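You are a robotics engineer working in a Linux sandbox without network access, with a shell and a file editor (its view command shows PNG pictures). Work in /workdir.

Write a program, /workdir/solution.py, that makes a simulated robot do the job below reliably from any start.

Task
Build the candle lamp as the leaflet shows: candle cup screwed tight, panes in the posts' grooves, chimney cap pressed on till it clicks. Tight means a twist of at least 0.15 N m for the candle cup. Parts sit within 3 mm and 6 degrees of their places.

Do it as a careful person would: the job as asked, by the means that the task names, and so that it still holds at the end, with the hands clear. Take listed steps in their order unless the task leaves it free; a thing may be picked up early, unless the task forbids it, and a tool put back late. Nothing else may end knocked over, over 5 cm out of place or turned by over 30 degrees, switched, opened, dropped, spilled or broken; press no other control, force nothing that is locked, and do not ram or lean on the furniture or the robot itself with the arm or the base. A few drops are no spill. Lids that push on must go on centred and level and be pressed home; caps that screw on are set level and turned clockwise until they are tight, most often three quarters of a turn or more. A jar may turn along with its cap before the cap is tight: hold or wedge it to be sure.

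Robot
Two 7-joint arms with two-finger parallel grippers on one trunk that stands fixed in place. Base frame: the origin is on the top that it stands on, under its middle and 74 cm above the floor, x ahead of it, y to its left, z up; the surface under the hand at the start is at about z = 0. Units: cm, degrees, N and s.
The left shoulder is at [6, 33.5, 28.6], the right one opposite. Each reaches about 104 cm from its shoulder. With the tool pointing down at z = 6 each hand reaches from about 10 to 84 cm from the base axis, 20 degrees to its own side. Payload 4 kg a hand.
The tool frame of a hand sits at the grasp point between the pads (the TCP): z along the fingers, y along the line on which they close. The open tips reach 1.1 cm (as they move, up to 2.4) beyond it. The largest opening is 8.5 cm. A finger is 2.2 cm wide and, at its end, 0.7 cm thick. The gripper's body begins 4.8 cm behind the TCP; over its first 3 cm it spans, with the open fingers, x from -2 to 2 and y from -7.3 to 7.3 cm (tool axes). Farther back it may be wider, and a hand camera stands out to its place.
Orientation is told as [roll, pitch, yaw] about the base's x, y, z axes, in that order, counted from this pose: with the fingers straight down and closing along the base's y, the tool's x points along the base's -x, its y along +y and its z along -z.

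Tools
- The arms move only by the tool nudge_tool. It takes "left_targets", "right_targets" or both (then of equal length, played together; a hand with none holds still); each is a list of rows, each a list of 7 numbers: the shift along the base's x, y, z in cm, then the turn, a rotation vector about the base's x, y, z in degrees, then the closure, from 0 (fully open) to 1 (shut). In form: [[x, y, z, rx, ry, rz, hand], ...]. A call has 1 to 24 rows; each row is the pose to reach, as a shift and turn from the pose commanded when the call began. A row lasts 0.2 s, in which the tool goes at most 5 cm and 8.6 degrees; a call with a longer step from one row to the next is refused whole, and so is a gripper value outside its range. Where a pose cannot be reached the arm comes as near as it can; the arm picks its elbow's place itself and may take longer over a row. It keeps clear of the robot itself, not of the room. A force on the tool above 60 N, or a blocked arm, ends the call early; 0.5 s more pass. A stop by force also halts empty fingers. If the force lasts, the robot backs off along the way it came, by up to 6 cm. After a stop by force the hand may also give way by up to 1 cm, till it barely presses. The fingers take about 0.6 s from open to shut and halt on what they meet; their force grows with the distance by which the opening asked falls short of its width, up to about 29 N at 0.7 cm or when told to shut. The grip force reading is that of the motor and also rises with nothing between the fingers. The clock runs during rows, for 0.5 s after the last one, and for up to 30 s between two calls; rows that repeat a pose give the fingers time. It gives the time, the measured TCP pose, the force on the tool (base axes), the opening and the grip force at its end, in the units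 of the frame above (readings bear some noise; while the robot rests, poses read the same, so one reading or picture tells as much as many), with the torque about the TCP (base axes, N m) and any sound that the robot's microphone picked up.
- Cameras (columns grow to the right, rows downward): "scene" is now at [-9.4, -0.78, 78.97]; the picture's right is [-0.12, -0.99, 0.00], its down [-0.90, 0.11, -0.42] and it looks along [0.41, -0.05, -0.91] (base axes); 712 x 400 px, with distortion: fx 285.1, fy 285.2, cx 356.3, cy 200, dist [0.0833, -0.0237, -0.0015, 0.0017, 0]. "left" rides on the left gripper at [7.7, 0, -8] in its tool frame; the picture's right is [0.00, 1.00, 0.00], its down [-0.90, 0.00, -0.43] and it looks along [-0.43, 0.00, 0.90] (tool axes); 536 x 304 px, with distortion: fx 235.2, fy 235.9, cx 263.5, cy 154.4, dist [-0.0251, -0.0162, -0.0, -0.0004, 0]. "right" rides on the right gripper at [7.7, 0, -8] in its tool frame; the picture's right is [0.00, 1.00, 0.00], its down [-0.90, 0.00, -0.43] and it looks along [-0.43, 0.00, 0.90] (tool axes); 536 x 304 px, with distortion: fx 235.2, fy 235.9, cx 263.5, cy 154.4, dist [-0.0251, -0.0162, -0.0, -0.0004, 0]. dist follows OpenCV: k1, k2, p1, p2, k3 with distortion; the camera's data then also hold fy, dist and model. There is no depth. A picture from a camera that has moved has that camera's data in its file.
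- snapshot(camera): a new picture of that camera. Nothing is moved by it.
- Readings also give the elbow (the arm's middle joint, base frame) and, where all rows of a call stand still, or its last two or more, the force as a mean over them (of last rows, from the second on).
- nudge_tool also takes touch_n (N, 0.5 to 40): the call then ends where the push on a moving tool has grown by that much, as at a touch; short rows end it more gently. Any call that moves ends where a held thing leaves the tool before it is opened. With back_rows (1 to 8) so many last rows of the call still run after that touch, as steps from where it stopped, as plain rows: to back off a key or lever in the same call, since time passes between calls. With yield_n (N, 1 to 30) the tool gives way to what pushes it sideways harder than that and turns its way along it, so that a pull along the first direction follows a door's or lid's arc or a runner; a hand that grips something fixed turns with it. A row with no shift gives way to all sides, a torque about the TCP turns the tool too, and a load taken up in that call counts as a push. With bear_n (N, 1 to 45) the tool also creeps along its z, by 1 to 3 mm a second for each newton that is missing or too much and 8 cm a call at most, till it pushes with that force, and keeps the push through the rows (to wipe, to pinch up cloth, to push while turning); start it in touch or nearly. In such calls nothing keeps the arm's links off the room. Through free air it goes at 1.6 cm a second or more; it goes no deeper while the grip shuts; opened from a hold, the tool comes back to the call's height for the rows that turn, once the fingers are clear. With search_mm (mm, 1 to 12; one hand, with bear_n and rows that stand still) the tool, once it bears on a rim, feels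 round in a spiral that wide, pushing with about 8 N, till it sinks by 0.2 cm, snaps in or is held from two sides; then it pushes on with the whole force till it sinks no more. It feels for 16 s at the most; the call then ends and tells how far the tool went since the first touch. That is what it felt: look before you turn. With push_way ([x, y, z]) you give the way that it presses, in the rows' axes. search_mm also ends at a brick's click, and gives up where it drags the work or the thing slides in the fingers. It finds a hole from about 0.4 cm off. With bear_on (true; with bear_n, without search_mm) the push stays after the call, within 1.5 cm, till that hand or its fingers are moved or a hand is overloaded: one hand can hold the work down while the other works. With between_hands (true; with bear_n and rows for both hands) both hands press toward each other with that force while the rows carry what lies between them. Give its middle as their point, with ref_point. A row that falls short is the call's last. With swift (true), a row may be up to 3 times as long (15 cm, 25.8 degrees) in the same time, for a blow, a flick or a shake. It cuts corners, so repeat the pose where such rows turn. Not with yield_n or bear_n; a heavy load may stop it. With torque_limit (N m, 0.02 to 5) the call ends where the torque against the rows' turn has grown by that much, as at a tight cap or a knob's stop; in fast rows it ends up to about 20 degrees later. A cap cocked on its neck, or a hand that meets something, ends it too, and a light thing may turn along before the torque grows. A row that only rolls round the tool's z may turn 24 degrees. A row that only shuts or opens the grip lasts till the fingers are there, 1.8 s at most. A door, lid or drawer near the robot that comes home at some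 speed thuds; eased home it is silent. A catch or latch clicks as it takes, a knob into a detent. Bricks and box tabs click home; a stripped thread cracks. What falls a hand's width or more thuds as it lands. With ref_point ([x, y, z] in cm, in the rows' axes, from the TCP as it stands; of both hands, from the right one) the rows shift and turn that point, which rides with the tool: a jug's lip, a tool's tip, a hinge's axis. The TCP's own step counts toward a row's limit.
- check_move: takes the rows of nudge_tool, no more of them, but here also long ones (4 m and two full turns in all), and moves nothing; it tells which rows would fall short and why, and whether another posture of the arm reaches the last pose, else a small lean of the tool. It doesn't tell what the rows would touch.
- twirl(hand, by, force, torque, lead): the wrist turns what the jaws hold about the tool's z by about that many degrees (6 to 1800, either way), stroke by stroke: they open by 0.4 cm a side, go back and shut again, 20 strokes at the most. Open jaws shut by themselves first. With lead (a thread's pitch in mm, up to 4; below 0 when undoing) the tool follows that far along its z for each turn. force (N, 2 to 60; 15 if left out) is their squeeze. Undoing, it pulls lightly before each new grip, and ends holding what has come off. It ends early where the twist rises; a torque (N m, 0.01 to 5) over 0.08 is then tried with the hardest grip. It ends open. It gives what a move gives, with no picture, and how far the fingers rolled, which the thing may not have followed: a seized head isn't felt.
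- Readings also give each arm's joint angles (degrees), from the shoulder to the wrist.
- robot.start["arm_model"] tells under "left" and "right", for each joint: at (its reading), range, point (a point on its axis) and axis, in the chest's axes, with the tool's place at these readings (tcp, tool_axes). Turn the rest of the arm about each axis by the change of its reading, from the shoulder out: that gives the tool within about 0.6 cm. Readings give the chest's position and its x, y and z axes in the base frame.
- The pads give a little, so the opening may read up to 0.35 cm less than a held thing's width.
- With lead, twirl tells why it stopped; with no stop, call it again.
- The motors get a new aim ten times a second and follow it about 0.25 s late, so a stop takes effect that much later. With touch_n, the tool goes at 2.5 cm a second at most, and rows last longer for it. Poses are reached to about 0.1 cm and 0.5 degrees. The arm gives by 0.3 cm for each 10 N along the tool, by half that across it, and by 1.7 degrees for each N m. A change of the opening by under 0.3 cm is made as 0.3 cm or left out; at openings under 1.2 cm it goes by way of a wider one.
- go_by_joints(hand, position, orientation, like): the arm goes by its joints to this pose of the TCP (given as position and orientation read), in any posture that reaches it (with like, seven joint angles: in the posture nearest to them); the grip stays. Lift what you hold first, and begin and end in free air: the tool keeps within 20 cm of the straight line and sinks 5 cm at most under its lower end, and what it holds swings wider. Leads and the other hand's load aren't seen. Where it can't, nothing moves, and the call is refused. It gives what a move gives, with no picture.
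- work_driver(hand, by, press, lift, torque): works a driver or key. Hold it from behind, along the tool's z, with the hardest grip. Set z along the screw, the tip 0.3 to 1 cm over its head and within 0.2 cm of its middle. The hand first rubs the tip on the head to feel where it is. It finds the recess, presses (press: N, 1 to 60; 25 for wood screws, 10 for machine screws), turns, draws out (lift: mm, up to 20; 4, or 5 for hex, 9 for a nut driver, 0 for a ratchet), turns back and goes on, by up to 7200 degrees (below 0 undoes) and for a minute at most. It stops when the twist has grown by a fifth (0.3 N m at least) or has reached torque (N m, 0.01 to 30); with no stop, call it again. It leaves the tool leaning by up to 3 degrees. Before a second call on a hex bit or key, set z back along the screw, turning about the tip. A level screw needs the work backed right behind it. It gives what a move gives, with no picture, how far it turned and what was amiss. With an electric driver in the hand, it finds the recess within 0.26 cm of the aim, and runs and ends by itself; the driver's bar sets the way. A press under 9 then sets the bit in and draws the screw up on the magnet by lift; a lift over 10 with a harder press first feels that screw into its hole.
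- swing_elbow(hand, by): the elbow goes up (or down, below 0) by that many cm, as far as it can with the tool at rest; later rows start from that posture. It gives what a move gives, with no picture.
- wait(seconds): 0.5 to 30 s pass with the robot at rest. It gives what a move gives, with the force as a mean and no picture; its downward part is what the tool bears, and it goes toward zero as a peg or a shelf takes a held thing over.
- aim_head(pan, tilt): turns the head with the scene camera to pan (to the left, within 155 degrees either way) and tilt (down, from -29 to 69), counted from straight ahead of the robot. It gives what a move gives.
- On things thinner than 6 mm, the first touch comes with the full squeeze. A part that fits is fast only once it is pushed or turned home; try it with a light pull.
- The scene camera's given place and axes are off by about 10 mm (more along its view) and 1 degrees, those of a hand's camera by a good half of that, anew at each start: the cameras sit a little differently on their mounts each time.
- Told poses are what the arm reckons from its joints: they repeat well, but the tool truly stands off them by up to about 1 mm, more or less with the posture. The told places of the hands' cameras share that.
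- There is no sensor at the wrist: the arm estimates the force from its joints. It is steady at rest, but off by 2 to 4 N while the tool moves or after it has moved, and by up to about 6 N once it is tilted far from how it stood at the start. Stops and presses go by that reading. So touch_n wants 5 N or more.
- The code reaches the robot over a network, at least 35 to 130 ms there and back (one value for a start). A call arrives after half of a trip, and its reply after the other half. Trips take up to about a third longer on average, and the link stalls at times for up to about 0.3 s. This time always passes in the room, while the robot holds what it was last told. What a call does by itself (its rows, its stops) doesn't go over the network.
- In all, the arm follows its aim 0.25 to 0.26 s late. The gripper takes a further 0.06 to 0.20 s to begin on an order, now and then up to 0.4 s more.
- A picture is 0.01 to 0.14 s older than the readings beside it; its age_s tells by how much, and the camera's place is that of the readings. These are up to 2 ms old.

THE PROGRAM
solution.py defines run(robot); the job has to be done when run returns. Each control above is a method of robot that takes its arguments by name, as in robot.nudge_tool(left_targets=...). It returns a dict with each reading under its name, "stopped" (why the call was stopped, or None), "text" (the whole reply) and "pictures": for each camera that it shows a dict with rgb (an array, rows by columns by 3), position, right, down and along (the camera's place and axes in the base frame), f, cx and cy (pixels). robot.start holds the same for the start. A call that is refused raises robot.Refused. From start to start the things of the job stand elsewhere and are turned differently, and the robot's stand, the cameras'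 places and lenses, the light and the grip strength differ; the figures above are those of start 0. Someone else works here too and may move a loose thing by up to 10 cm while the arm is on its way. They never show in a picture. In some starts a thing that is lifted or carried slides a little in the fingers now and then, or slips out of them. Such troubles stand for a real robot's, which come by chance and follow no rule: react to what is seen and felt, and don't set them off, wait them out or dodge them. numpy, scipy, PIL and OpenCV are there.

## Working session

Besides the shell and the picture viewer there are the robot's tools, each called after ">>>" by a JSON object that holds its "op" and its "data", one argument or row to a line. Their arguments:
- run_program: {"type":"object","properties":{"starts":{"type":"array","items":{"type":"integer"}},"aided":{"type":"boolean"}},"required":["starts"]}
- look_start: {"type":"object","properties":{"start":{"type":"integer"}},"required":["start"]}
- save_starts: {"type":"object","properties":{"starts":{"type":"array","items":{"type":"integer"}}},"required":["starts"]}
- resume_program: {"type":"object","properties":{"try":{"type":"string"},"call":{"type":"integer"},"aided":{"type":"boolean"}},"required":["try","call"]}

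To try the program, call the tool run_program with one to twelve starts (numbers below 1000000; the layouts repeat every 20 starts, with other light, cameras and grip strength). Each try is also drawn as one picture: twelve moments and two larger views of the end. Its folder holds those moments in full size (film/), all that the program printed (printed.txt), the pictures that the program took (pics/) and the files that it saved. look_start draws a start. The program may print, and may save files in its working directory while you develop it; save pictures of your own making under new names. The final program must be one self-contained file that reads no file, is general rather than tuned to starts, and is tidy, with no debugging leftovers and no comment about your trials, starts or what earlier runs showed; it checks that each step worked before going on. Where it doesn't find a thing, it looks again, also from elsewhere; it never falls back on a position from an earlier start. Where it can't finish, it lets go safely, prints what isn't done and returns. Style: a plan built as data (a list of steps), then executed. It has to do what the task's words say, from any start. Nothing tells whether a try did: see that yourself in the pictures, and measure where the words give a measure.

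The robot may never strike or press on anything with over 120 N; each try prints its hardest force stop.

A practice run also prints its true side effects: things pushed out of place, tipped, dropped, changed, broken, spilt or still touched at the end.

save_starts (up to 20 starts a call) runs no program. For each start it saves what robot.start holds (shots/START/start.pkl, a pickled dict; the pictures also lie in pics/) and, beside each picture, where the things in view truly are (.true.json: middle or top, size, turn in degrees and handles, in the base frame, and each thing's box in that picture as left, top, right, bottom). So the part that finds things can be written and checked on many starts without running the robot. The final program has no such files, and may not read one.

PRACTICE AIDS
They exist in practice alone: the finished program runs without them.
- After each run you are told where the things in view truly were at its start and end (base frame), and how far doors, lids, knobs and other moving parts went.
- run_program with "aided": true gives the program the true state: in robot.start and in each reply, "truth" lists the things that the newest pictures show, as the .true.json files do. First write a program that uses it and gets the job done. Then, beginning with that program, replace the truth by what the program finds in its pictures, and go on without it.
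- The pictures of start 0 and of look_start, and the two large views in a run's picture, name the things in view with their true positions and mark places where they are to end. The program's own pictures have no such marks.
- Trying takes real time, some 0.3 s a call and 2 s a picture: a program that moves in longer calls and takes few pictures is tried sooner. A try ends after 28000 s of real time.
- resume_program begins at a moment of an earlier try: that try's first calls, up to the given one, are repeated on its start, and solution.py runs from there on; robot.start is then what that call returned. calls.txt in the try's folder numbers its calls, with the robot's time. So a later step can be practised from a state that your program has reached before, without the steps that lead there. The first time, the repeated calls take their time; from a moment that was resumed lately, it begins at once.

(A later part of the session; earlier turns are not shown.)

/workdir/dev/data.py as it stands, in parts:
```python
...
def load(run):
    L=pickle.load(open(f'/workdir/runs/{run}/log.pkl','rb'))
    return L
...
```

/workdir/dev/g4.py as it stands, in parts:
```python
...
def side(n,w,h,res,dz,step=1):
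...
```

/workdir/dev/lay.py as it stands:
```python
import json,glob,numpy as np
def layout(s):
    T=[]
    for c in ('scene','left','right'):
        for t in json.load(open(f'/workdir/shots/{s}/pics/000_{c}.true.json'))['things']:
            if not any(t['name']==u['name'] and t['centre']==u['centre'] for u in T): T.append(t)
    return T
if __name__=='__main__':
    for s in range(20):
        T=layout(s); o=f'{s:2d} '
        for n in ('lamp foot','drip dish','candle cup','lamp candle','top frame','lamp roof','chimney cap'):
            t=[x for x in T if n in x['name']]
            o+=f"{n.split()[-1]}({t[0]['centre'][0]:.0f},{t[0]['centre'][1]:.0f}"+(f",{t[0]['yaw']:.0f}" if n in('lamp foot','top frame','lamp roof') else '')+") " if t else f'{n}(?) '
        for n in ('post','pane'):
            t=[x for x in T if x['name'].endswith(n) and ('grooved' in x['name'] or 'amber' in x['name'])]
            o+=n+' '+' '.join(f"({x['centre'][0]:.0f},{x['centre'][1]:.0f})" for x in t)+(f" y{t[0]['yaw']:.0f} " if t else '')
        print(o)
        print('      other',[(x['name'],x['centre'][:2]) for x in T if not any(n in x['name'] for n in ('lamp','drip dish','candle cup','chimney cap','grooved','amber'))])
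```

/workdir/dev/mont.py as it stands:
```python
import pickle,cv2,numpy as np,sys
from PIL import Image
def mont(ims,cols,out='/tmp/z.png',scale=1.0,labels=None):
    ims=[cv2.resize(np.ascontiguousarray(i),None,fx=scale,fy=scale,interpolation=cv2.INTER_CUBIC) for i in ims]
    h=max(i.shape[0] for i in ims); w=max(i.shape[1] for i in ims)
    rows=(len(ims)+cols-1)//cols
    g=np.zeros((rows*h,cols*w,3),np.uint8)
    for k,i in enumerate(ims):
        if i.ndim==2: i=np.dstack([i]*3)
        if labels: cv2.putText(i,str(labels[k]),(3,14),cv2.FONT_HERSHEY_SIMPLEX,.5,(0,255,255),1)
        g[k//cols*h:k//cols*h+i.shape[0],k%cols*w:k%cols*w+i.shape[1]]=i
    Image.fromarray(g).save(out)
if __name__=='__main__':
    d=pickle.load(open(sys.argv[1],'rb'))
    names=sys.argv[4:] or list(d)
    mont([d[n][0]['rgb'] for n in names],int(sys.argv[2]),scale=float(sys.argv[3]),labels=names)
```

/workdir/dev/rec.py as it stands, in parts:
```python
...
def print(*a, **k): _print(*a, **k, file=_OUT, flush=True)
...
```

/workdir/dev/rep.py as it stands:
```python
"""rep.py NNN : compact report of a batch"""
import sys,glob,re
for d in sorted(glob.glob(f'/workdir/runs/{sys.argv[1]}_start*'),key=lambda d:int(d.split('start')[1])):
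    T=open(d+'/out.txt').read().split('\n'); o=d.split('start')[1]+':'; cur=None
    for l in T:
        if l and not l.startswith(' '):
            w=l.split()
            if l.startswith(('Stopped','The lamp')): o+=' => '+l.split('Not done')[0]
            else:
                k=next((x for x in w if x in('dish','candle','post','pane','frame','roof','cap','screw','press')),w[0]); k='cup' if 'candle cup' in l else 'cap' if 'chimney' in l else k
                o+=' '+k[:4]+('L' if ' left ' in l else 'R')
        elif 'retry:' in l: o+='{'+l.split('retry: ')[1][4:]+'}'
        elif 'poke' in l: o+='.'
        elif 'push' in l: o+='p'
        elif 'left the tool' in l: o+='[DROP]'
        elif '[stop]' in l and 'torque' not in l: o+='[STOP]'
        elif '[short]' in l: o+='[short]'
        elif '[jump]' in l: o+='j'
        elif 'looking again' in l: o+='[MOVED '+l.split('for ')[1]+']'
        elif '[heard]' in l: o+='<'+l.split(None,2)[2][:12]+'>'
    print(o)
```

```bash
cd /workdir && python3 dev/rep.py 024; grep -v grooves runs/024_start30/out.txt | cut -c1-150 | sed -n 1,260p
```

```text
23: dishL{fingers miss the dish} dishL[MOVED dish]{dish has moved} dishL. cupL. screL candR. postL. postL. postL.............{post does not look seated} postL{fingers miss the post} postL{fingers miss the post} postL{fingers miss the post} postL{fingers miss the post} postL{fingers miss the post} postL{fingers miss the post} => Stopped: the fingers miss the post. 
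27: dishL[DROP]{dish slipped out} dishL. cupL. screL candR..... postL. postL... postL{hand does not get to the post} postL{hand does not get to the post} postR. postL{hand does not get to the post} postL{hand does not get to the post} postR. paneL{hand does not get to the pane} paneR............[MOVED foot].....{ot find the foot again} paneL{hand does not get to the pane} paneR{hand does not get to the pane} paneR{hand does not get to the pane} paneL{hand does not get to the pane} paneR{hand does not get to the pane} => Stopped: the hand does not get to the pane. 
29: dishL. cupL. screL candL[MOVED foot].. postL. postL. postL. postL. paneR. paneL..p paneL. paneL..... framL{hand does not get to the frame} framL[MOVED frame]{frame has moved} framL.. roofR. capL... presL<snap> => The lamp is built.
30: dishL. cupR. screR candR..... postR. postR. postL. postL. paneR...p paneR.p.p...p paneR..................{pane does not go in} paneR.......p.p.p.p.p{pane does not go in} paneR.....................p........................{pane does not go in} paneR.......p...{pane does not go in} paneR[MOVED pane rack]{pane has moved} paneR.....p.p[MOVED pane rack].p[MOVED pane rack].p[MOVED pane rack]....{pane does not go in} paneR[MOVED pane rack]{pane has moved} => Stopped: the pane has moved. 
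31: dishL. cupL[short]{left arm does not get through} cupL[DROP]{cup slipped out} cupL{left arm does not get through} cupL[short]{left arm does not get through} cupR........ screR{cup does not get tight} screR candR... postR. postR.{post does not look seated} postR{fingers miss the post} postR{fingers miss the post} postR{fingers miss the post} postR{fingers miss the post} postR{fingers miss the post} postR{fingers miss the post} => Stopped: the fingers miss the post. 
32: dishL{fingers miss the dish} dishL[MOVED dish]{dish has moved} dishL. cupL. screL candR... postL........ postL..... postL... postL................................{post does not go in} postL...............................{post does not go in} postL.... paneR....p paneL. paneL. paneL. framL. roofR. capL. presL<snap> => The lamp is built.
34:j dishL. cupR. screL candL. postL. postL.......{post does not look seated} postL{hand does not get to the post} postR{fingers miss the post} postR{grooves face another way} postR{grooves face another way} postR{fingers miss the post} postR{fingers miss the post} => Stopped: the fingers miss the post. 
35:j[short]j dishR. cupL. screL candL... postL.. postL. postL. postL.{post does not look seated} postL{fingers miss the post} postL{fingers miss the post} postL{fingers miss the post} postL[MOVED foot]{ot find the foot again} postL[short][short]{hand does not get to the post} postL[short]{hand does not get to the post} => Stopped: the hand does not get to the post. 
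36: dishL.{dish does not look seated} dishL. cupL. screL candL. postL. postL. postL. postL. paneL. paneL. paneL. paneL. framL. roofR. capR. presR<snap> => The lamp is built.
37: dishL. cupL. screL candL. postL. postL. postL. postL. paneL.p paneL. paneL. paneL. framL. roofR................. capR. presR<snap> => The lamp is built.
38: dishR.{dish does not look seated} dishL. cupR. screL{left arm does not get through} screL{left arm does not get through} screL{left arm does not get through} screL{left arm does not get through} screL{left arm does not get through} screL{left arm does not get through} screL{left arm does not get through} => Stopped: the left arm does not get through. 
39: dishL. cupL. screL candL. postL. postL. postL................................................{post does not go in} postL. postL. paneL. paneL. paneL. paneL. framL. roofL. capL. presL<snap> => The lamp is built.
  found foot [ 28.32 -35.73] 0.77 0.97
  found foot [ 29.94 -36.75] 0.9 0.92
  found frame [ 10.93 -50.03] 0.82 0.92
  found post rack [ 20.78 -24.09] 0.8 0.54
  found pane rack [ 31.43 -51.21] 0.69 0.5
  found roof [ 38.54 -12.08] 0.89 0.63
  found candle [ 54.6  -11.42] 0.74 0.61
  found cap [ 25.11 -62.74] 0.82 0.77
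  found dish [ 40.81 -30.07] 0.86 0.64
  found cup [ 43.7  -37.12] 0.61 0.78
drip dish over the stud left 0.9 [ 40.79 -30.06   2.46 160.     8.     0.  ] 53.5
   sight dish 0.83 [ 0.03 -0.04  0.  ]
   grip 4.41
   held 0.73 [ 0.03 -0.01]
   sight foot 0.75 [-0.02 -0.07 -0.07]
   in hand dish 0.75 0.77 [ 0.05 -0.06  0.17  0.   -0.76 -0.38]
   poke [ 0.05 -0.02 -0.02] [1.2 0.3 0.7]
     aim [0. 0.] got [ 0.04 -0.03]
   sight foot 0.6 [-0.01 -0.02  0.11]
   placed 0.82 [ 0.03 -0.03  0.06  0.    6.36 -0.94]
candle cup on the stud right 1.1 [ 43.7  -37.12   3.68  60.     0.     0.  ] 93.4
   sight cup 0.71 [-0.03  0.01  0.  ]
   grip 2.69
   held 0.78 [0.02 0.09]
   sight foot 0.82 [-0.02  0.01  0.05]
   in hand cup 0.76 0.77 [ 0.01 -0.04  0.04  0.01 -0.47 -0.42]
   poke [ 0.01 -0.   -0.02] [2.3 0.  5.7]
     aim [0. 0.] got [-0.01  0.01]
   sight foot 0.78 [-0.01 -0.03 -0.02]
   placed 0.71 [ 0.04 -0.02  0.04 -0.   -0.96  0.07]
screw right 22 [ 29.86 -36.79   6.18 -79.11   0.     0.  ] 119.9
   sight foot 0.78 [ 0.04 -0.02  0.01]
   grip 2.6
   stroke 168 None 168.0 [-3.5 -2.5 20.4] 2.6 -0.06 [-0.2, -0.08, 0.01]
   grip 2.69
   [stop] 70 stopped in row 4 (right hand): the torque grew by the amount asked; the commanded pose is now the measured one
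   stroke 24 stop 192.0 [ 0.7  0.1 -0.5] 2.69 -0.02 [0.04, 0.15, -0.11]
   grip 2.69
   stroke 168 None 360.0 [-0.8 -0.1 16.1] 2.69 -0.14 [-0.38, 0.09, -0.09]
   grip 2.65
   stroke 168 None 528.0 [-3.4  0.4 20.9] 2.65 -0.06 [-0.11, 0.1, 0.06]
   grip 2.69
   stroke 168 None 696.0 [-1.  -7.3 22.3] 2.69 -0.1 [-0.25, 0.29, -0.06]
   grip 2.69
   stroke 168 None 864.0 [-2.8 -2.9 20.6] 2.69 -0.11 [-0.25, 0.07, 0.12]
   grip 2.65
   stroke 168 None 1032.0 [-0.9 -4.5 19.7] 2.6 -0.07 [-0.06, 0.05, 0.02]
   grip 2.69
   [stop] 94 stopped in row 4 (right hand): the torque grew by the amount asked; the commanded pose is now the measured one
   stroke 24 stop 1056.0 [-0.8  1.7  2.5] 2.69 0.01 [0.03, 0.06, 0.0]
   grip 2.69
   [stop] 98 stopped in row 6 (right hand): the torque grew by the amount asked; the commanded pose is now the measured one
   stroke 32 stop 1088.0 [-0.4  1.4  1.7] 2.6 -0.13 [0.02, 0.1, 0.17]
   sight foot 0.85 [0.1  0.01 8.28]
candle in the cup right 18.3 [ 54.51 -11.35   4.11 -40.    -8.    -0.  ] 226.6
   sight candle 0.85 [-0.01 -0.12  0.  ]
   grip 1.99
   held 0.58 [-0.04  0.1 ]
   sight foot 0.78 [-0.05 -0.04  0.03]
   in hand candle 0.62 0.62 [-0.2   0.04  0.34 -0.4  -0.72 -1.6 ]
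   shove from [-0.   -0.05  1.35]
   poke [ 0.02 -0.06  1.36] [-1.   0.9  2.7]
     aim [0. 0.] got [ 0.02 -0.07]
   shove from [ 0.07 -0.01  1.35]
   poke [ 0.08 -0.01  1.35] [0.6 0.  0.4]
     aim [-0.01  0.06] got [0.07 0.03]
   shove from [ 0.04 -0.02  1.35]
   poke [ 0.07 -0.02  1.35] [0.6 0.6 2.2]
     aim [-0.07  0.05] got [-0.    0.02]
   shove from [0.03 0.02 1.37]
   poke [0.04 0.03 1.35] [-1.   0.5  2.6]
     aim [-0.12  0.03] got [-0.08  0.05]
   sight foot 0.79 [-0.   -0.01 -0.01]
   in hand candle 0.62 0.61 [-0.17  0.03  0.27 -0.5  -0.38 -1.17]
   shove from [ 0.02 -0.03  1.29]
   poke [ 0.02 -0.07 -0.05] [0.5 0.3 1. ]
     aim [-0.1  -0.02] got [-0.09 -0.1 ]
   placed 0.89 [ 0.04 -0.02  0.04  0.   -0.04  0.12]
post 1 in the foot right 5.2 [  13.67  -26.51   12.55 -177.33  -32.     -0.  ] 284.1
   sight post rack 0.68 [-0.08 -0.09 -0.22]
   grip 1.81
   held 0.0 [ 0. -0.]
   sight foot 0.65 [-0.05  0.09 -0.09]
   poke [ 0.04 -0.07  0.01] [-0.4  1.8  4.5]
     aim [0. 0.] got [ 0.01 -0.05]
   sight foot 0.61 [ 0.01  0.01 -0.1 ]
   placed 0.82 [ 0.01 -0.09  0.09 -0.   -0.07  0.07]
post 2 in the foot right 0.0 [ 28.09 -21.81  12.63  93.06   0.     0.  ] 310.2
   sight post rack 0.72 [0.05 0.1  0.2 ]
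   grip 1.81
   held 0.69 [-0.02 -0.02]
   sight foot 0.75 [-0.01 -0.05 -0.04]
   shove from [ 0.04 -0.02  0.27]
   poke [ 0.06 -0.02  0.28] [-1.   0.7  1.6]
     aim [0. 0.] got [ 0.08 -0.04]
   sight foot 0.72 [-0.03 -0.02 -0.15]
   placed 0.65 [ 0.1  -0.05 -0.01  0.   -0.66 -0.25]
post 3 in the foot left 0.8 [ 23.42 -25.95  12.62   3.86   8.    -0.  ] 335.6
   sight post rack 0.51 [ 0.   -0.03  0.34]
   grip 1.81
   held 0.55 [0.05 0.08]
   sight foot 0.7 [0.01 0.01 0.18]
   poke [-0.08 -0.   -0.03] [-0.2  0.   2. ]
     aim [0. 0.] got [-0.04 -0.02]
   sight foot 0.68 [-0.01  0.   -0.07]
   placed 0.61 [-0.   -0.11 -0.17  0.   -0.06 -0.43]
post 4 in the foot left 0.8 [ 18.18 -22.26  12.62   3.84   8.     0.  ] 366.4
   sight post rack 0.46 [ 0.03 -0.03 -0.16]
   grip 1.81
   held 0.48 [0.01 0.06]
   sight foot 0.65 [-0.03  0.01 -0.17]
   poke [-0.07 -0.01  0.01] [0.2 0.7 2.8]
     aim [0. 0.] got [-0.03 -0.01]
   sight foot 0.65 [ 0.02  0.01 -0.15]
   placed 0.6 [-0.13 -0.03 -0.01  0.    0.8  -0.13]
   sight pane rack 0.68 [ 0.05 -0.01 -0.13]
   grip 0.27
   held 0.67 [0.23 0.06]
   sight foot 0.68 [ 0.02  0.01 -0.1 ]
   poke [ 0.02 -0.05 11.48] [0.6 0.5 3.8]
     aim [0. 0.] got [-0.02 -0.02]
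   poke [ 0.    0.01 11.54] [0.  2.6 3.6]
     aim [0.03 0.05] got [0.05 0.08]
   poke [ 0.01 -0.02  1.03] [0.  2.6 4. ]
     aim [ 0.04 -0.06] got [ 0.03 -0.05]
   push [ 0.04 -0.07  0.75] [ 0.4  0.9 -0.1]
   sight foot 0.61 [-0.04 -0.01  0.18]
   placed 0.66 [-0.01 -0.    0.25  0.   -0.53  0.03]
   sight pane rack 0.65 [-0.08  0.02  0.12]
   grip 0.27
   held 0.79 [0.15 0.06]
   sight foot 0.59 [-0.    0.06  0.31]
   poke [-0.    0.01  0.96] [-1.   2.2  4.6]
     aim [0. 0.] got [ 0.02 -0.01]
   push [-0.01 -0.01  0.01] [-0.9  0.5  2.4]
   sight foot 0.4 [ 0.56 -0.46  6.72]
   sight foot 0.6 [ 0.03 -0.    0.48]
   poke [-0.06  0.01  1.26] [-2.5  1.8  3.6]
     aim [0. 0.] got [-0.05 -0.01]
   push [0.01 0.01 0.02] [0.2 0.  2.1]
   sight foot 0.33 [ 0.11 -0.4   2.55]
   sight foot 0.56 [ 0.59 -0.44  6.62]
   poke [-0.03  0.02 11.51] [ 0.  -0.1  3.6]
     aim [0. 0.] got [0.06 0.04]
   poke [-0.15 -0.05  2.77] [-3.9  1.6  1.2]
     aim [-0.05 -0.04] got [-0.17 -0.12]
   poke [-0.14 -0.01  1.42] [-2.3  0.5  4.8]
     aim [ 0.   -0.01] got [-0.11 -0.06]
   push [-0.16 -0.08  0.84] [-2.5 -0.1  1.3]
   sight foot 0.46 [ 0.23 -0.19  2.67]
   placed 0.55 [-0.    0.07  0.04  0.   -0.46 -0.37]
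   sight pane rack 0.72 [-0.02 -0.01  0.08]
   grip 0.27
   held 0.76 [0.15 0.05]
   sight foot 0.45 [0.09 0.01 1.33]
   poke [ 0.11 -0.   11.51] [0.3 0.7 6.6]
     aim [0. 0.] got [0.13 0.04]
   poke [ 0.02 -0.01 11.52] [-0.6 -0.6  3.6]
     aim [-0.06 -0.02] got [-0.04  0.02]
   poke [-0.02 -0.   11.48] [-1.8  0.3  3. ]
     aim [-0.01 -0.05] got [0.03 0.03]
   poke [-0.07  0.02 -0.  ] [-2.3  0.5  3.8]
     aim [-0.01 -0.1 ] got [-0.08 -0.1 ]
   sight foot 0.31 [ 0.04 -0.11 -0.15]
   sight foot 0.41 [ 0.01  0.   -0.77]
   poke [-0.01 -0.04 11.52] [-1.1  0.6  5.7]
     aim [0. 0.] got [ 0.04 -0.01]
   poke [ 0.06 -0.04 11.52] [-0.2  0.8  2.9]
     aim [-0.06  0.02] got [0.01 0.01]
   poke [-0.02 -0.05  0.01] [-1.5 -0.8  4.2]
     aim [-0.1  -0.01] got [-0.14 -0.09]
   sight foot 0.28 [ 0.06 -0.1   0.61]
   sight foot 0.41 [0.01 0.05 0.33]
   poke [-0.12 -0.04  0.01] [-0.6 -2.4  3.1]
     aim [0. 0.] got [-0.12 -0.04]
   sight foot 0.24 [ 0.08 -0.07  0.3 ]
   sight foot 0.39 [ 0.01  0.04 -0.61]
   poke [ 0.01 -0.   12.57] [1.7 1.6 1.9]
     aim [0. 0.] got [0.06 0.05]
   poke [-0.08 -0.04 -0.01] [-1.4  1.   4.1]
     aim [-0.05 -0.05] got [-0.14 -0.07]
   sight foot 0.25 [ 0.12 -0.12  0.67]
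   sight foot 0.38 [0.04 0.06 0.1 ]
   poke [-0.07 -0.03  0.01] [-2.2 -1.4  4.1]
     aim [0. 0.] got [-0.08 -0.06]
   sight foot 0.28 [ 0.08 -0.04  0.18]
   sight foot 0.37 [ 0.02  0.06 -0.59]
   poke [-0.06 -0.05  0.01] [-3.  -1.7  4. ]
     aim [0. 0.] got [-0.12 -0.05]
   sight foot 0.26 [ 0.13 -0.07  0.4 ]
   putting back: the pane does not go in
   sight pane rack 0.65 [-0.1  -0.   -0.19]
   poke [-0.02  0.05  2.09] [-1.   2.9  2.8]
     aim [0. 0.] got [0.02 0.06]
   poke [-0.01  0.05  2.11] [1.3 1.8 3. ]
     aim [-0.03 -0.05] got [ 0. -0.]
   poke [-0.02  0.02  2.22] [-0.9  1.5  3.5]
     aim [-0.08 -0.02] got [-0.07  0.  ]
   poke [-0.    0.04  2.11] [-1.4  1.2  4.8]
     aim [ 0.09 -0.01] got [0.11 0.04]
   sight pane rack 0.64 [-0.   -0.02 -0.04]
   poke [-0.02  0.01  2.15] [-1.7  4.2  5.3]
     aim [ 0.06 -0.06] got [0.07 0.01]
   poke [ 0.01 -0.    0.63] [1.4 2.7 4.1]
     aim [0.03 0.08] got [0.1  0.09]
   sight pane rack 0.64 [-0.02  0.03 -0.11]
   retry: the pane does not go in
   sight pane rack 0.58 [ 0.05  0.01 -0.28]
   grip 0.32
   held 0.67 [0.28 0.07]
   sight foot 0.44 [ 0.01  0.02 -0.29]
   poke [ 0.02 -0.01 12.58] [-1.6 -0.1  5.1]
     aim [0. 0.] got [0.04 0.03]
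   poke [ 0.03 -0.02 12.61] [-1.5  1.   5.4]
     aim [-0.04 -0.04] got [ 0.01 -0.01]
   poke [-0.    0.02 11.54] [0.2 0.7 5.4]
     aim [-0.09  0.02] got [-0.07  0.08]
   poke [-0.05 -0.05  0.01] [-2.1  0.   4.8]
     aim [-0.07 -0.07] got [-0.12 -0.09]
   sight foot 0.28 [ 0.1   0.05 -0.88]
   sight foot 0.42 [ 0.17  0.07 -0.78]
   poke [-0.08 -0.03  0.03] [-2.9 -2.2  5.8]
     aim [0. 0.] got [-0.1  -0.03]
   sight foot 0.27 [ 0.11  0.08 -1.56]
   sight foot 0.45 [ 0.09  0.09 -1.33]
   poke [-0.01  0.01 11.71] [0.8 0.6 3.1]
     aim [0. 0.] got [-0.03  0.04]
   poke [-0.05 -0.05  0.38] [-2.7  0.   6. ]
     aim [ 0.04 -0.04] got [-0.06 -0.06]
   push [-0.05 -0.09  0.36] [-0.4  0.8  2.5]
   sight foot 0.26 [ 0.28 -0.15  0.88]
   sight foot 0.44 [ 0.02 -0.02 -0.31]
   poke [-0.06 -0.01  0.38] [-1.8  0.   4.9]
     aim [0. 0.] got [-0.09 -0.02]
   push [-0.08 -0.04  0.37] [-0.4  0.6  3.3]
   sight foot 0.26 [ 0.15 -0.14  1.49]
   sight foot 0.45 [ 0.    0.04 -0.29]
   poke [-0.08 -0.1   0.38] [-2.   1.5  4.8]
     aim [0. 0.] got [-0.12 -0.08]
   push [-0.1  -0.09  0.37] [-0.8  0.4  2.3]
   sight foot 0.26 [ 0.18 -0.16  1.59]
   sight foot 0.45 [-0.06  0.02 -0.24]
   poke [-0.06 -0.06  0.79] [-1.   1.   4.1]
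     aim [0. 0.] got [-0.04 -0.06]
   push [-0.07 -0.06  0.79] [-1.1  1.6  1.1]
   sight foot 0.25 [ 0.39 -0.16  1.24]
   putting back: the pane does not go in
   sight pane rack 0.58 [0.05 0.02 0.26]
   poke [-0.02  0.01  0.76] [1.2 1.5 4.1]
     aim [0. 0.] got [-0.03 -0.02]
   push [-0.02  0.02  0.75] [-0.2 -0.4  1. ]
   sight pane rack 0.56 [0.05 0.02 0.06]
   retry: the pane does not go in
   sight pane rack 0.48 [-0.03 -0.02 -0.23]
   grip 0.27
   held 0.75 [0.34 0.05]
   sight foot 0.41 [0.13 0.02 0.41]
   poke [ 0.03 -0.06 12.58] [-1.2  2.   4. ]
     aim [0. 0.] got [ 0.07 -0.02]
   poke [-0.04 -0.02 12.59] [0.3 0.7 3.7]
```

```bash
cd /workdir && ls runs/024_start30 runs/024_start30/film | head -40; cat runs/024_start30/printed.txt | head -20; grep -v grooves runs/024_start27/out.txt | cut -c1-150 | sed -n 40,190p
```

```text
runs/024_start30:
calls.txt
film
film.png
fits.pkl
log.pkl
out.txt
pics
printed.txt
solution.py

runs/024_start30/film:
00_0s.png
01_68s.png
02_106s.png
03_184s.png
04_294s.png
05_410s.png
06_637s.png
07_834s.png
08_1033s.png
09_1272s.png
10_1494s.png
11_1761s.png
   stroke 168 None 168.0 [-2.6  2.8  9.9] 2.66 -0.11 [-0.13, -0.12, -0.07]
   grip 2.63
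   [stop] 82 stopped in row 8 (left hand): the torque grew by the amount asked; the commanded pose is now the measured one
   stroke 56 stop 224.0 [-0.3  2.6  2.4] 2.63 0.0 [-0.46, -0.14, 0.0]
   grip 2.63
   stroke 168 None 392.0 [-2.3  3.8 12. ] 2.63 -0.04 [0.13, -0.15, -0.06]
   grip 2.66
   stroke 168 None 560.0 [-0.1  1.6 10.7] 2.66 -0.07 [0.04, -0.11, -0.14]
   grip 2.66
   stroke 168 None 728.0 [-1.1  1.1 10. ] 2.59 -0.18 [0.04, 0.14, -0.12]
   grip 2.66
   stroke 168 None 896.0 [-2.7  3.5  9.5] 2.66 -0.06 [-0.34, 0.02, -0.16]
   grip 2.66
   stroke 168 None 1064.0 [-2.2  1.5  8.9] 2.59 -0.14 [-0.26, -0.14, -0.06]
   grip 2.66
   [stop] 106 stopped in row 10 (left hand): the torque grew by the amount asked; the commanded pose is now the measured one
   stroke 64 stop 1128.0 [-1.2  0.5  1.1] 2.63 -0.37 [-0.19, -0.05, -0.26]
   grip 2.59
   [stop] 110 stopped in row 2 (left hand): the torque grew by the amount asked; the commanded pose is now the measured one
   stroke 0 stop 1128.0 [0.5 1.3 2.1] 2.63 -0.03 [-0.17, 0.06, -0.15]
   sight foot 0.86 [-0.06 -0.1  -0.27]
candle in the cup right 1.2 [  12.2     7.06    4.12 -100.      0.      0.  ] 238.8
   sight candle 0.64 [ 0.03 -0.1   0.  ]
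   grip 2.02
   held 0.67 [0.07 0.  ]
   sight foot 0.67 [-0.03 -0.05 -0.05]
   in hand candle 0.58 0.61 [-0.    0.17  0.18  0.1   0.15  0.06]
   shove from [ 0.   -0.04  1.35]
   poke [ 0.01 -0.02  1.35] [0.6 0.2 0.5]
     aim [0. 0.] got [ 0.01 -0.03]
   shove from [-0.03  0.01  1.39]
   poke [-0.02  0.03  1.39] [ 0.  -0.7  0.9]
     aim [-0.    0.06] got [-0.02  0.08]
   shove from [-0.05 -0.01  1.32]
   poke [-0.03 -0.02  1.31] [ 0.5 -0.3 -0.9]
     aim [0.06 0.01] got [ 0.03 -0.03]
   shove from [-0.02  0.02  1.36]
   poke [-0.01 -0.    1.35] [-0.3 -0.7  1.1]
     aim [0.11 0.01] got [ 0.1  -0.01]
   sight foot 0.67 [ 0.03  0.02 -0.02]
   in hand candle 0.57 0.59 [-0.03  0.05 -0.01 -0.06 -0.05  0.8 ]
   poke [-0.01  0.06 -0.01] [-0.7  0.   2.6]
     aim [ 0.03 -0.1 ] got [ 0.02 -0.05]
   placed 0.85 [-0.   -0.08  0.02  0.   -0.17 -1.26]
post 1 in the foot left 0.0 [20.98  2.57 12.63 90.15  0.    0.  ] 296.6
   sight post rack 0.63 [0.02 0.07 0.1 ]
   grip 1.8
   held 0.69 [-0.04 -0.04]
   sight foot 0.75 [0.09 0.08 0.07]
   shove from [-0.04 -0.    0.84]
   poke [-0.05 -0.09  0.01] [-1.7  2.1 11.8]
     aim [0. 0.] got [-0.08 -0.11]
   sight foot 0.79 [-0.02 -0.01  0.18]
   placed 0.72 [ 0.06 -0.   -0.13 -0.   -0.28 -0.01]
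post 2 in the foot left 0.0 [ 26.     6.6   12.63 179.9    0.     0.  ] 326.5
   sight post rack 0.6 [-0.06  0.01 -0.18]
   grip 1.8
   held 0.67 [-0.05  0.  ]
   sight foot 0.74 [-0.02  0.01 -0.39]
   shove from [-0.04 -0.03  0.98]
   poke [ 0.01 -0.2   0.77] [-1.4  1.2  2. ]
     aim [0. 0.] got [ 0.07 -0.29]
   shove from [-0.02 -0.01  0.85]
   poke [ 0.12 -0.35  0.76] [-1.   2.1  3.3]
     aim [-0.03  0.14] got [ 0.12 -0.34]
   shove from [ 0.15 -0.33  0.8 ]
   poke [ 0.32 -0.73  0.67] [-0.6  0.4  1.7]
     aim [-0.07  0.26] got [ 0.33 -0.74]
   sight foot 0.76 [-0.    0.01 -0.14]
   placed 0.39 [-0.14 -0.54  0.09  0.    1.53  0.1 ]
post 3 in the foot left 0.0 [30.98  2.64 12.63 89.57  0.    0.  ] 369.2
   sight post rack 0.63 [ 0.04 -0.02  0.11]
   retry: the hand does not get to the post
post 3 in the foot left 0.0 [31.02  2.63 12.63 -0.32  0.    0.  ] 376.5
   sight post rack 0.52 [-0.02 -0.04 -0.03]
   retry: the hand does not get to the post
post 3 in the foot right 0.0 [ 30.99   2.58  12.63 179.65   0.     0.  ] 385.1
   sight post rack 0.61 [ 0.05 -0.05  0.21]
   grip 1.8
   held 0.66 [0.07 0.02]
   sight foot 0.67 [-0.06 -0.1  -0.14]
   poke [ 0.01  0.05 -0.  ] [-0.4  0.2  2.9]
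     aim [0. 0.] got [0.01 0.11]
   sight foot 0.65 [-0.04  0.02 -0.04]
   placed 0.62 [-0.03  0.02  0.11  0.    0.14  0.58]
post 4 in the foot left 0.0 [ 36.02   6.56  12.63 179.88   0.     0.  ] 417.2
   sight post rack 0.64 [-0.04  0.06 -0.19]
   retry: the hand does not get to the post
post 4 in the foot left 0.0 [35.99  6.59 12.63 -0.3   0.    0.  ] 429.1
   sight post rack 0.63 [-0.02 -0.03  0.12]
   retry: the hand does not get to the post
post 4 in the foot right 0.0 [ 35.97   6.57  12.63 179.82   0.     0.  ] 440.1
   sight post rack 0.65 [ 0.05 -0.07 -0.1 ]
   grip 1.8
   held 0.66 [0.03 0.  ]
   sight foot 0.62 [ 0.03 -0.07  0.32]
   shove from [-0.02  0.07  0.24]
   poke [-0.04  0.08  0.23] [-0.3 -1.  -0.8]
     aim [0. 0.] got [-0.05  0.1 ]
   sight foot 0.7 [0.01 0.   0.07]
   placed 0.5 [ 0.01 -0.04  0.18  0.   -0.06  0.39]
   sight pane rack 0.62 [ 0.04  0.06 -0.19]
   retry: the hand does not get to the pane
   sight pane rack 0.46 [-0.01 -0.09  0.35]
   grip 0.29
   held 0.61 [ 0.08 -0.02]
   sight foot 0.63 [-0.03  0.06 -0.03]
   poke [-0.05 -0.01  3.02] [-1.7 -1.   1. ]
     aim [0. 0.] got [-0.03 -0.06]
   poke [-0.04  0.01  3.03] [-1.  -0.5  1.2]
     aim [0.03 0.05] got [0.01 0.01]
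   poke [-0.01 -0.01  2.99] [-1.5 -1.1  2.3]
     aim [-0.04  0.07] got [-0.01  0.02]
   poke [-0.03 -0.03  3.  ] [-1.4 -0.6  1.7]
     aim [-0.09  0.07] got [-0.11 -0.01]
   sight foot 0.6 [ 0.   -0.03  0.  ]
   poke [-0.04 -0.01  3.  ] [-1.7  0.   2.2]
     aim [0.09 0.  ] got [ 0.09 -0.05]
   poke [-0.06 -0.04  3.  ] [-1.1 -0.6  1.5]
     aim [0.05 0.14] got [0.01 0.06]
   poke [-0.09  0.02  2.99] [-2.2 -0.9  1.7]
     aim [0.13 0.11] got [0.08 0.09]
   poke [-0.05 -0.02  2.98] [-3.1 -1.2  2.9]
     aim [-0.06  0.17] got [-0.11  0.11]
   sight foot 0.63 [-0.01  0.04 -0.03]
   poke [-0.03  0.01  4.97] [-0.2  0.5  0. ]
     aim [ 0.02 -0.07] got [ 0.01 -0.11]
   poke [-0.06  0.05  3.22] [-2.3 -0.9  1.9]
     aim [0.16 0.07] got [0.1  0.07]
   poke [-0.04  0.02  3.23] [-2.3 -1.3  2.3]
     aim [-0.08 -0.08] got [-0.12 -0.11]
   poke [-0.06  0.01  3.21] [-1.7 -1.1  2.4]
     aim [0.  0.2] got [-0.04  0.16]
   sight foot 0.21 [-0.05 -0.72  1.15]
  looking again for foot
   putting back: cannot find the foot again
   sight pane rack 0.5 [ 0.02 -0.02 -0.07]
   poke [0.3  0.96 4.22] [-2.8  0.4  7.8]
     aim [0. 0.] got [0.4  0.89]
   poke [0.31 0.83 4.25] [-1.8  0.   3.4]
     aim [-0.2  -0.44] got [0.2  0.35]
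   poke [0.26 0.84 4.21] [-0.4 -0.6  2.6]
     aim [-0.27 -0.56] got [0.1  0.22]
   poke [0.28 0.82 4.22] [-1.5  0.1  2.3]
     aim [-0.29 -0.62] got [0.08 0.16]
   sight pane rack 0.48 [ 0.01 -0.06  0.15]
   poke [0.25 0.75 0.66] [-1.7 -2.1  0.2]
     aim [-0.31 -0.65] got [0.07 0.01]
   sight pane rack 0.45 [ 0.01  0.04 -0.13]
   retry: cannot find the foot again
   sight pane rack 0.47 [-0.06  0.12 -0.07]
```

```bash
cd /workdir/dev && cat data.py && cat > calls.py <<'E'
"""calls.py run a b : calls a..b"""
from lib import *
L=load(sys.argv[1]); a,b=map(int,sys.argv[2:4])
for i in range(a,min(b+1,len(L))):
    e=L[i]; r=e['reply']; k=e.get('args',{}); side='left' if 'left_targets' in k or k.get('hand')=='left' or k.get('camera')=='left' else 'right'
    rows=k.get(side+'_targets'); o={x:y for x,y in k.items() if 'targets' not in x}
    if e['kind']=='snapshot': print(i,'snap',side); continue
    print(i,e['kind'][:6],side[0],rows and len(rows),rows and np.array(rows[-1]),o,'->',np.array(r[side+'_position']),np.array(r[side+'_orientation']),'F',np.array(r[side+'_contact_force']),'w',r[side+'_grip_width'],(r['stopped'] or '')[:70],e['tag'][:8])
E
python3 - <<'E'
from lib import *
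L=load('024_start27')
print([ (i,e['tag']) for i,e in enumerate(L) if i and e.get('tag')!=L[i-1].get('tag')])
E
```

```text
import pickle, cv2, numpy as np, glob, json, sys
sys.path.insert(0,'/workdir/dev')
from mont import mont
from lay import layout
def unpack(p):
    p=dict(p); p['rgb']=cv2.imdecode(p['rgb'],1); return p
def load(run):
    L=pickle.load(open(f'/workdir/runs/{run}/log.pkl','rb'))
    return L
def pics(L):
    out=[]; last=L[0]['reply']
    for i,e in enumerate(L):
        r=e['reply']
        if 'left_position' in r: last=r
        for k,p in (r.get('pictures') or {}).items():
            out.append(dict(cam=k,pic=unpack(p),state=last,truth=r.get('truth'),i=i,tag=e.get('tag')))
    return out
[(1, ''), (31, 'drip dish over the stud'), (58, 'candle cup on the stud'), (73, 'candle cup screwed tight'), (114, 'candle in the cup'), (148, 'post 1 in the foot'), (165, 'post 2 in the foot'), (189, 'post 3 in the foot'), (215, 'post 4 in the foot'), (245, 'pane 1 in the grooves')]
```

```bash
cd /workdir/dev && python3 calls.py 024_start27 165 225 | cut -c1-260
```

```text
165 nudge_ l 20 [  1.84  21.84   1.07   0.55   0.11 156.73   0.51] {} -> [25.96  6.56 20.71] [  0.2   0.2 179.9] F [-1.1  1.5  1.5] w 4.21  post 2 i
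166 snap left
167 nudge_ l 10 [-0.05  0.02 -8.    0.    0.   -0.18  0.51] {'touch_n': 12} -> [25.93  6.62 12.69] [  0.1   0.2 179.8] F [-0.5 -0.1  1.8] w 4.21  post 2 i
168 nudge_ l 1 [0. 0. 0. 0. 0. 0. 1.] {} -> [25.92  6.61 12.7 ] [  0.1   0.3 179.8] F [-0.5  0.   2. ] w 1.8  post 2 i
169 snap left
170 nudge_ l 3 [0. 0. 3. 0. 0. 0. 1.] {} -> [25.9   6.63 15.72] [  0.1   0.3 179.8] F [-0.6  1.2  0.6] w 1.8  post 2 i
171 nudge_ l 16 [  5.66 -18.67  -0.23  -0.18  -0.26 -66.47   1.  ] {} -> [ 31.58 -12.09  15.43] [  0.    0.4 113.1] F [-0.8  0.2  0.6] w 1.8  post 2 i
172 snap left
173 nudge_ l 3 [-0.04 -0.04 -0.1   0.    0.   -0.39  1.  ] {} -> [ 31.45 -12.1   15.35] [  0.    0.4 113.1] F [-0.1  0.5  1.2] w 1.8  post 2 i
174 nudge_ l 24 [ 0.    0.   -3.06 -0.   -0.    0.    1.  ] {'touch_n': 6} -> [ 31.54 -12.1   13.27] [  0.    0.4 113.1] F [-0.3  0.   1.8] w 1.8 stopped in row 20 (left hand): the force on the tool changed by as muc post 2 i
175 nudge_ l 1 [ 0.    0.   -0.15 -0.   -0.    0.    1.  ] {} -> [ 31.54 -12.11  13.28] [  0.    0.4 113.1] F [-0.6  0.4  4.2] w 1.8  post 2 i
176 nudge_ l 8 [ 0.    0.   -1.52  0.    0.    0.    1.  ] {'touch_n': 13} -> [ 31.59 -12.28  13.07] [ -0.1   0.8 113.1] F [-1.4  1.2  2. ] w 1.8 stopped in row 7 (left hand): the force on the tool changed by as much post 2 i
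177 nudge_ l 4 [-0.03  0.14  1.63  0.    0.    0.    1.  ] {} -> [ 31.47 -11.98  14.7 ] [  0.1   0.5 113.1] F [ 0.  -0.2  1.4] w 1.8  post 2 i
178 nudge_ l 24 [ 0.   0.  -3.1  0.   0.   0.   1. ] {'touch_n': 6} -> [ 31.51 -11.92  13.15] [  0.1   0.5 113.1] F [0.  1.  3.4] w 1.8 stopped in row 16 (left hand): the force on the tool changed by as muc post 2 i
179 nudge_ l 1 [ 0.    0.   -0.15  0.    0.    0.    1.  ] {} -> [ 31.52 -11.94  13.15] [  0.1   0.4 113.1] F [-0.1  1.2  5.5] w 1.8  post 2 i
180 nudge_ l 8 [ 0.   0.  -1.4  0.   0.   0.   1. ] {'touch_n': 13} -> [ 31.66 -12.28  13.06] [  0.1   1.  113.1] F [-1.   2.1  3.3] w 1.8 stopped in row 7 (left hand): the force on the tool changed by as much post 2 i
181 nudge_ l 4 [-0.04  0.11  1.64  0.    0.    0.    1.  ] {} -> [ 31.64 -12.15  14.72] [  0.1   1.1 113.1] F [-0.2 -0.4  1.2] w 1.8  post 2 i
182 nudge_ l 24 [ 0.   0.  -3.1  0.   0.   0.   1. ] {'touch_n': 6} -> [ 31.64 -12.14  13.1 ] [  0.1   1.1 113.1] F [-0.3 -0.7  3. ] w 1.8 stopped in row 15 (left hand): the force on the tool changed by as muc post 2 i
183 nudge_ l 1 [ 0.    0.   -0.15  0.    0.    0.    1.  ] {} -> [ 31.65 -12.15  13.1 ] [  0.1   1.  113.1] F [-0.5 -0.4  4.9] w 1.8  post 2 i
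184 nudge_ l 7 [ 0.    0.   -1.35  0.    0.    0.    1.  ] {'touch_n': 13} -> [ 31.82 -12.55  12.97] [  0.1   1.7 113. ] F [-0.6  0.4  1.7] w 1.8 stopped in row 7 (left hand): the force on the tool changed by as much post 2 i
185 snap left
186 nudge_ l 1 [0.   0.   0.   0.   0.   0.   0.65] {} -> [ 31.83 -12.56  12.96] [  0.1   1.8 113. ] F [-0.6  0.2  0.8] w 2.99  post 2 i
187 nudge_ l 4 [-0.02  0.04  8.    0.    0.    0.    0.65] {} -> [ 31.85 -12.52  21.01] [  0.    1.8 113.1] F [-0.6  1.4  2.4] w 2.99  post 2 i
188 snap left
189 nudge_ l 5 [ -0.51  14.42  -0.34   0.3    0.06 -23.29   0.51] {} -> [31.26  1.96 20.6 ] [ 0.   1.7 89.7] F [0.2 0.2 2.8] w 4.21  post 3 i
190 snap left
191 nudge_ l 10 [ 0.04 -0.01 -8.    0.    0.    0.11  0.51] {'touch_n': 12} -> [31.36  1.88 12.63] [ 0.   1.6 89.8] F [-0.7 -1.2  2.8] w 4.21  post 3 i
192 nudge_ l 2 [ 0.    0.    8.   -0.   -0.    0.    0.51] {} -> [31.3   1.96 20.65] [-0.1  1.7 89.7] F [-0.2 -0.5  2.5] w 4.21  post 3 i
193 nudge_ l 12 [  0.     0.     0.     0.     0.   -90.     0.51] {} -> [31.32  1.96 20.67] [ 0.   1.4 -0.2] F [-0.5 -0.3  1.2] w 4.21  post 3 i
194 snap left
195 nudge_ l 10 [-0.02 -0.04 -8.   -0.    0.   -0.03  0.51] {'touch_n': 12} -> [31.3   1.89 12.62] [ 0.   1.4 -0.1] F [-0.3  2.   0.4] w 4.21  post 3 i
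196 nudge_ l 2 [0.   0.   8.   0.   0.   0.   0.51] {} -> [31.3   1.84 20.7 ] [-0.1  1.4 -0.1] F [-1.5  1.2  1.8] w 4.21  post 3 i
197 nudge_ l 21 [  4.16  32.99  15.86   0.     0.   173.8    0.51] {} -> [35.49 34.84 36.53] [  0.    1.3 173.9] F [-0.9  0.9  0.3] w 4.21  post 3 i
198 nudge_ l 3 [ 0.4   3.14  1.51  0.   -0.   16.55  0.51] {} -> [35.86 37.99 38.02] [   0.     1.6 -169.8] F [ 0.2 -0.7  2.1] w 4.21  post 3 i
199 nudge_ r 11 [ -4.55  41.29 -17.37   0.    -0.     9.65   0.51] {} -> [30.89  2.64 20.6 ] [  0.3  -0.1 179.3] F [ 0.  -1.8 -0.2] w 4.25  post 3 i
200 snap right
201 nudge_ r 10 [ 0.06 -0.04 -8.   -0.    0.    0.21  0.51] {'touch_n': 12} -> [31.    2.53 12.6 ] [  0.2  -0.2 179.7] F [-1.2 -0.6 -0.9] w 4.25  post 3 i
202 nudge_ r 1 [0. 0. 0. 0. 0. 0. 1.] {} -> [31.01  2.54 12.62] [  0.2  -0.1 179.7] F [-1.2 -0.6 -0.7] w 1.8  post 3 i
203 snap right
204 nudge_ r 3 [0. 0. 3. 0. 0. 0. 1.] {} -> [31.01  2.55 15.69] [  0.2  -0.1 179.7] F [-0.7 -0.6 -1.2] w 1.8  post 3 i
205 nudge_ r 19 [ -2.67  -7.12  -0.31  -0.1    0.07 113.21   1.  ] {} -> [28.31 -4.55 15.33] [  0.1   0.1 -67.3] F [-0.6 -0.3 -1.5] w 1.8  post 3 i
206 snap right
207 nudge_ r 3 [-0.01 -0.12 -0.1   0.    0.   -0.14  1.  ] {} -> [28.33 -4.65 15.2 ] [  0.1   0.1 -67.3] F [-1.2 -0.2 -0.9] w 1.8  post 3 i
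208 nudge_ r 24 [ 0.    0.   -3.06 -0.    0.   -0.    1.  ] {'touch_n': 6} -> [28.34 -4.62 12.22] [  0.1   0.1 -67.3] F [ 0.  -0.4  1. ] w 1.8  post 3 i
209 nudge_ r 5 [ 0.    0.   -0.64  0.    0.    0.    1.  ] {'touch_n': 6} -> [28.37 -4.6  12.22] [  0.1   0.1 -67.3] F [ 0.  -0.8  0.9] w 1.8 stopped in row 3 (right hand): the force on the tool changed by as muc post 3 i
210 nudge_ r 1 [ 0.    0.   -0.15 -0.   -0.    0.    1.  ] {} -> [28.38 -4.65 12.22] [  0.1   0.2 -67.3] F [-0.4  0.2  2.9] w 1.8  post 3 i
211 snap right
212 nudge_ r 1 [ 0.    0.    0.    0.    0.   -0.    0.65] {} -> [28.37 -4.66 12.05] [  0.1   0.2 -67.3] F [-0.7 -0.1 -0.2] w 3.02  post 3 i
213 nudge_ r 4 [-0.01  0.01  8.    0.    0.   -0.    0.65] {} -> [28.28 -4.7  20.13] [  0.2   0.2 -67.3] F [-0.3 -0.9 -1. ] w 3.02  post 3 i
214 snap right
215 nudge_ r 16 [   7.18  -34.02   17.93    0.1    -0.08 -122.93    0.65] {} -> [ 35.53 -38.71  37.98] [  0.2   0.2 169.6] F [ 0.4 -1.1 -0.5] w 3.02  post 4 i
216 nudge_ l 9 [  0.48 -32.15 -17.37  -0.     0.   -10.12   0.51] {} -> [36.3   5.89 20.6 ] [   0.     1.7 -180. ] F [-0.6 -0.2  2. ] w 4.21  post 4 i
217 snap left
218 nudge_ l 10 [-0.03  0.03 -8.   -0.   -0.   -0.19  0.51] {'touch_n': 12} -> [36.33  5.86 12.64] [   0.     1.7 -180. ] F [-0.8  0.6  2.7] w 4.21  post 4 i
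219 nudge_ l 2 [0.   0.   8.   0.   0.   0.   0.51] {} -> [36.32  5.85 20.62] [   0.1    1.8 -180. ] F [-1.1  1.1  0.9] w 4.21  post 4 i
220 nudge_ l 21 [   0.      0.      0.     -0.     -0.   -171.82    0.51] {} -> [36.31  5.85 20.67] [-0.1  1.4  8. ] F [-0.6  0.9 -0.2] w 4.21  post 4 i
221 nudge_ l 2 [ 0.    0.    0.    0.    0.   -8.18  0.51] {} -> [36.33  5.87 20.64] [0.  1.4 0.1] F [-1.   1.9  1.2] w 4.21  post 4 i
222 snap left
223 nudge_ l 10 [-0.02 -0.02 -8.    0.    0.    0.12  0.51] {'touch_n': 12} -> [36.28  5.85 12.61] [0.  1.5 0.1] F [-0.4  0.2  1.6] w 4.21  post 4 i
224 nudge_ l 2 [0.   0.   8.   0.   0.   0.   0.51] {} -> [36.25  5.89 20.69] [-0.1  1.3  0.1] F [-1.9  0.2  2. ] w 4.21  post 4 i
225 nudge_ l 21 [ -0.39  29.34  15.86   0.     0.   173.65   0.51] {} -> [35.85 35.2  36.52] [ -0.2   1.8 173.8] F [-0.3 -0.1  1.6] w 4.21  post 4 i
```

```bash
cd /workdir/dev && python3 - <<'E'
from lib import *
import collections,re
L=load('024_start27')
for i in (174,176,180,184): print(i,L[i]['reply']['stopped'], [k for k in L[i]['reply'] if 'joint' not in k and 'right' not in k])
C=collections.Counter()
for d in glob.glob('/workdir/runs/02[24]_*'):
    for e in load(d.split('/')[-1]):
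        s=e['reply'].get('stopped')
        if s: C[re.sub(r'\d+|left|right','#',s)]+=1
for k,v in C.items(): print(v,k)
E
```

```text
174 stopped in row 20 (left hand): the force on the tool changed by as much as was asked; the commanded pose now lies on the row's line, as far along as the tool got ['stopped', 't', 'left_position', 'left_orientation', 'left_contact_force', 'left_wrist_torque', 'left_grip_width', 'left_finger_force', 'left_elbow', 'chest position', 'chest axes', 'head pan, tilt', 'stopped in row 20 (left hand)', 'truth', 'pictures']
176 stopped in row 7 (left hand): the force on the tool changed by as much as was asked; the commanded pose now lies on the row's line, as far along as the tool got ['stopped', 't', 'left_position', 'left_orientation', 'left_contact_force', 'left_wrist_torque', 'left_grip_width', 'left_finger_force', 'left_elbow', 'chest position', 'chest axes', 'head pan, tilt', 'stopped in row 7 (left hand)', 'truth', 'pictures']
180 stopped in row 7 (left hand): the force on the tool changed by as much as was asked; the commanded pose now lies on the row's line, as far along as the tool got ['stopped', 't', 'left_position', 'left_orientation', 'left_contact_force', 'left_wrist_torque', 'left_grip_width', 'left_finger_force', 'left_elbow', 'chest position', 'chest axes', 'head pan, tilt', 'stopped in row 7 (left hand)', 'truth', 'pictures']
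184 stopped in row 7 (left hand): the force on the tool changed by as much as was asked; the commanded pose now lies on the row's line, as far along as the tool got ['stopped', 't', 'left_position', 'left_orientation', 'left_contact_force', 'left_wrist_torque', 'left_grip_width', 'left_finger_force', 'left_elbow', 'chest position', 'chest axes', 'head pan, tilt', 'stopped in row 7 (left hand)', 'truth', 'pictures']
820 stopped in row # (# hand): the force on the tool changed by as much as was asked; the commanded pose now lies on the row's line, as far along as the tool got
68 stopped in row # (# hand): the torque grew by the amount asked; the commanded pose is now the measured one
3 stopped in row # (# hand): the held thing # the tool; the commanded pose is now the measured one
```

```bash
cd /workdir && grep -l search_mm dev/*.py runs/*/solution.py | head -20; grep -n "search_mm" dev/*.py | cut -c1-260; grep -l twirl dev/*.py runs/*/solution.py | head; grep -n twirl dev/*.py | cut -c1-240
```

```text
dev/t1.py
dev/t4.py
runs/007_start3/solution.py
runs/011_start1/solution.py
dev/t1.py:8:    rep=A.rel(bear_n=8,search_mm=4,hold=2); A.st('search'); extra(rep)
dev/t1.py:15:    rep=A.rel(bear_n=8,search_mm=4,hold=2); A.st('search'); extra(rep); A.shot('cup_on');ptr(A,'cup','foot')
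dev/t4.py:24:                rep=A.go(bear_n=8,search_mm=5,hold=2); A.st('search'); extra(rep)
```

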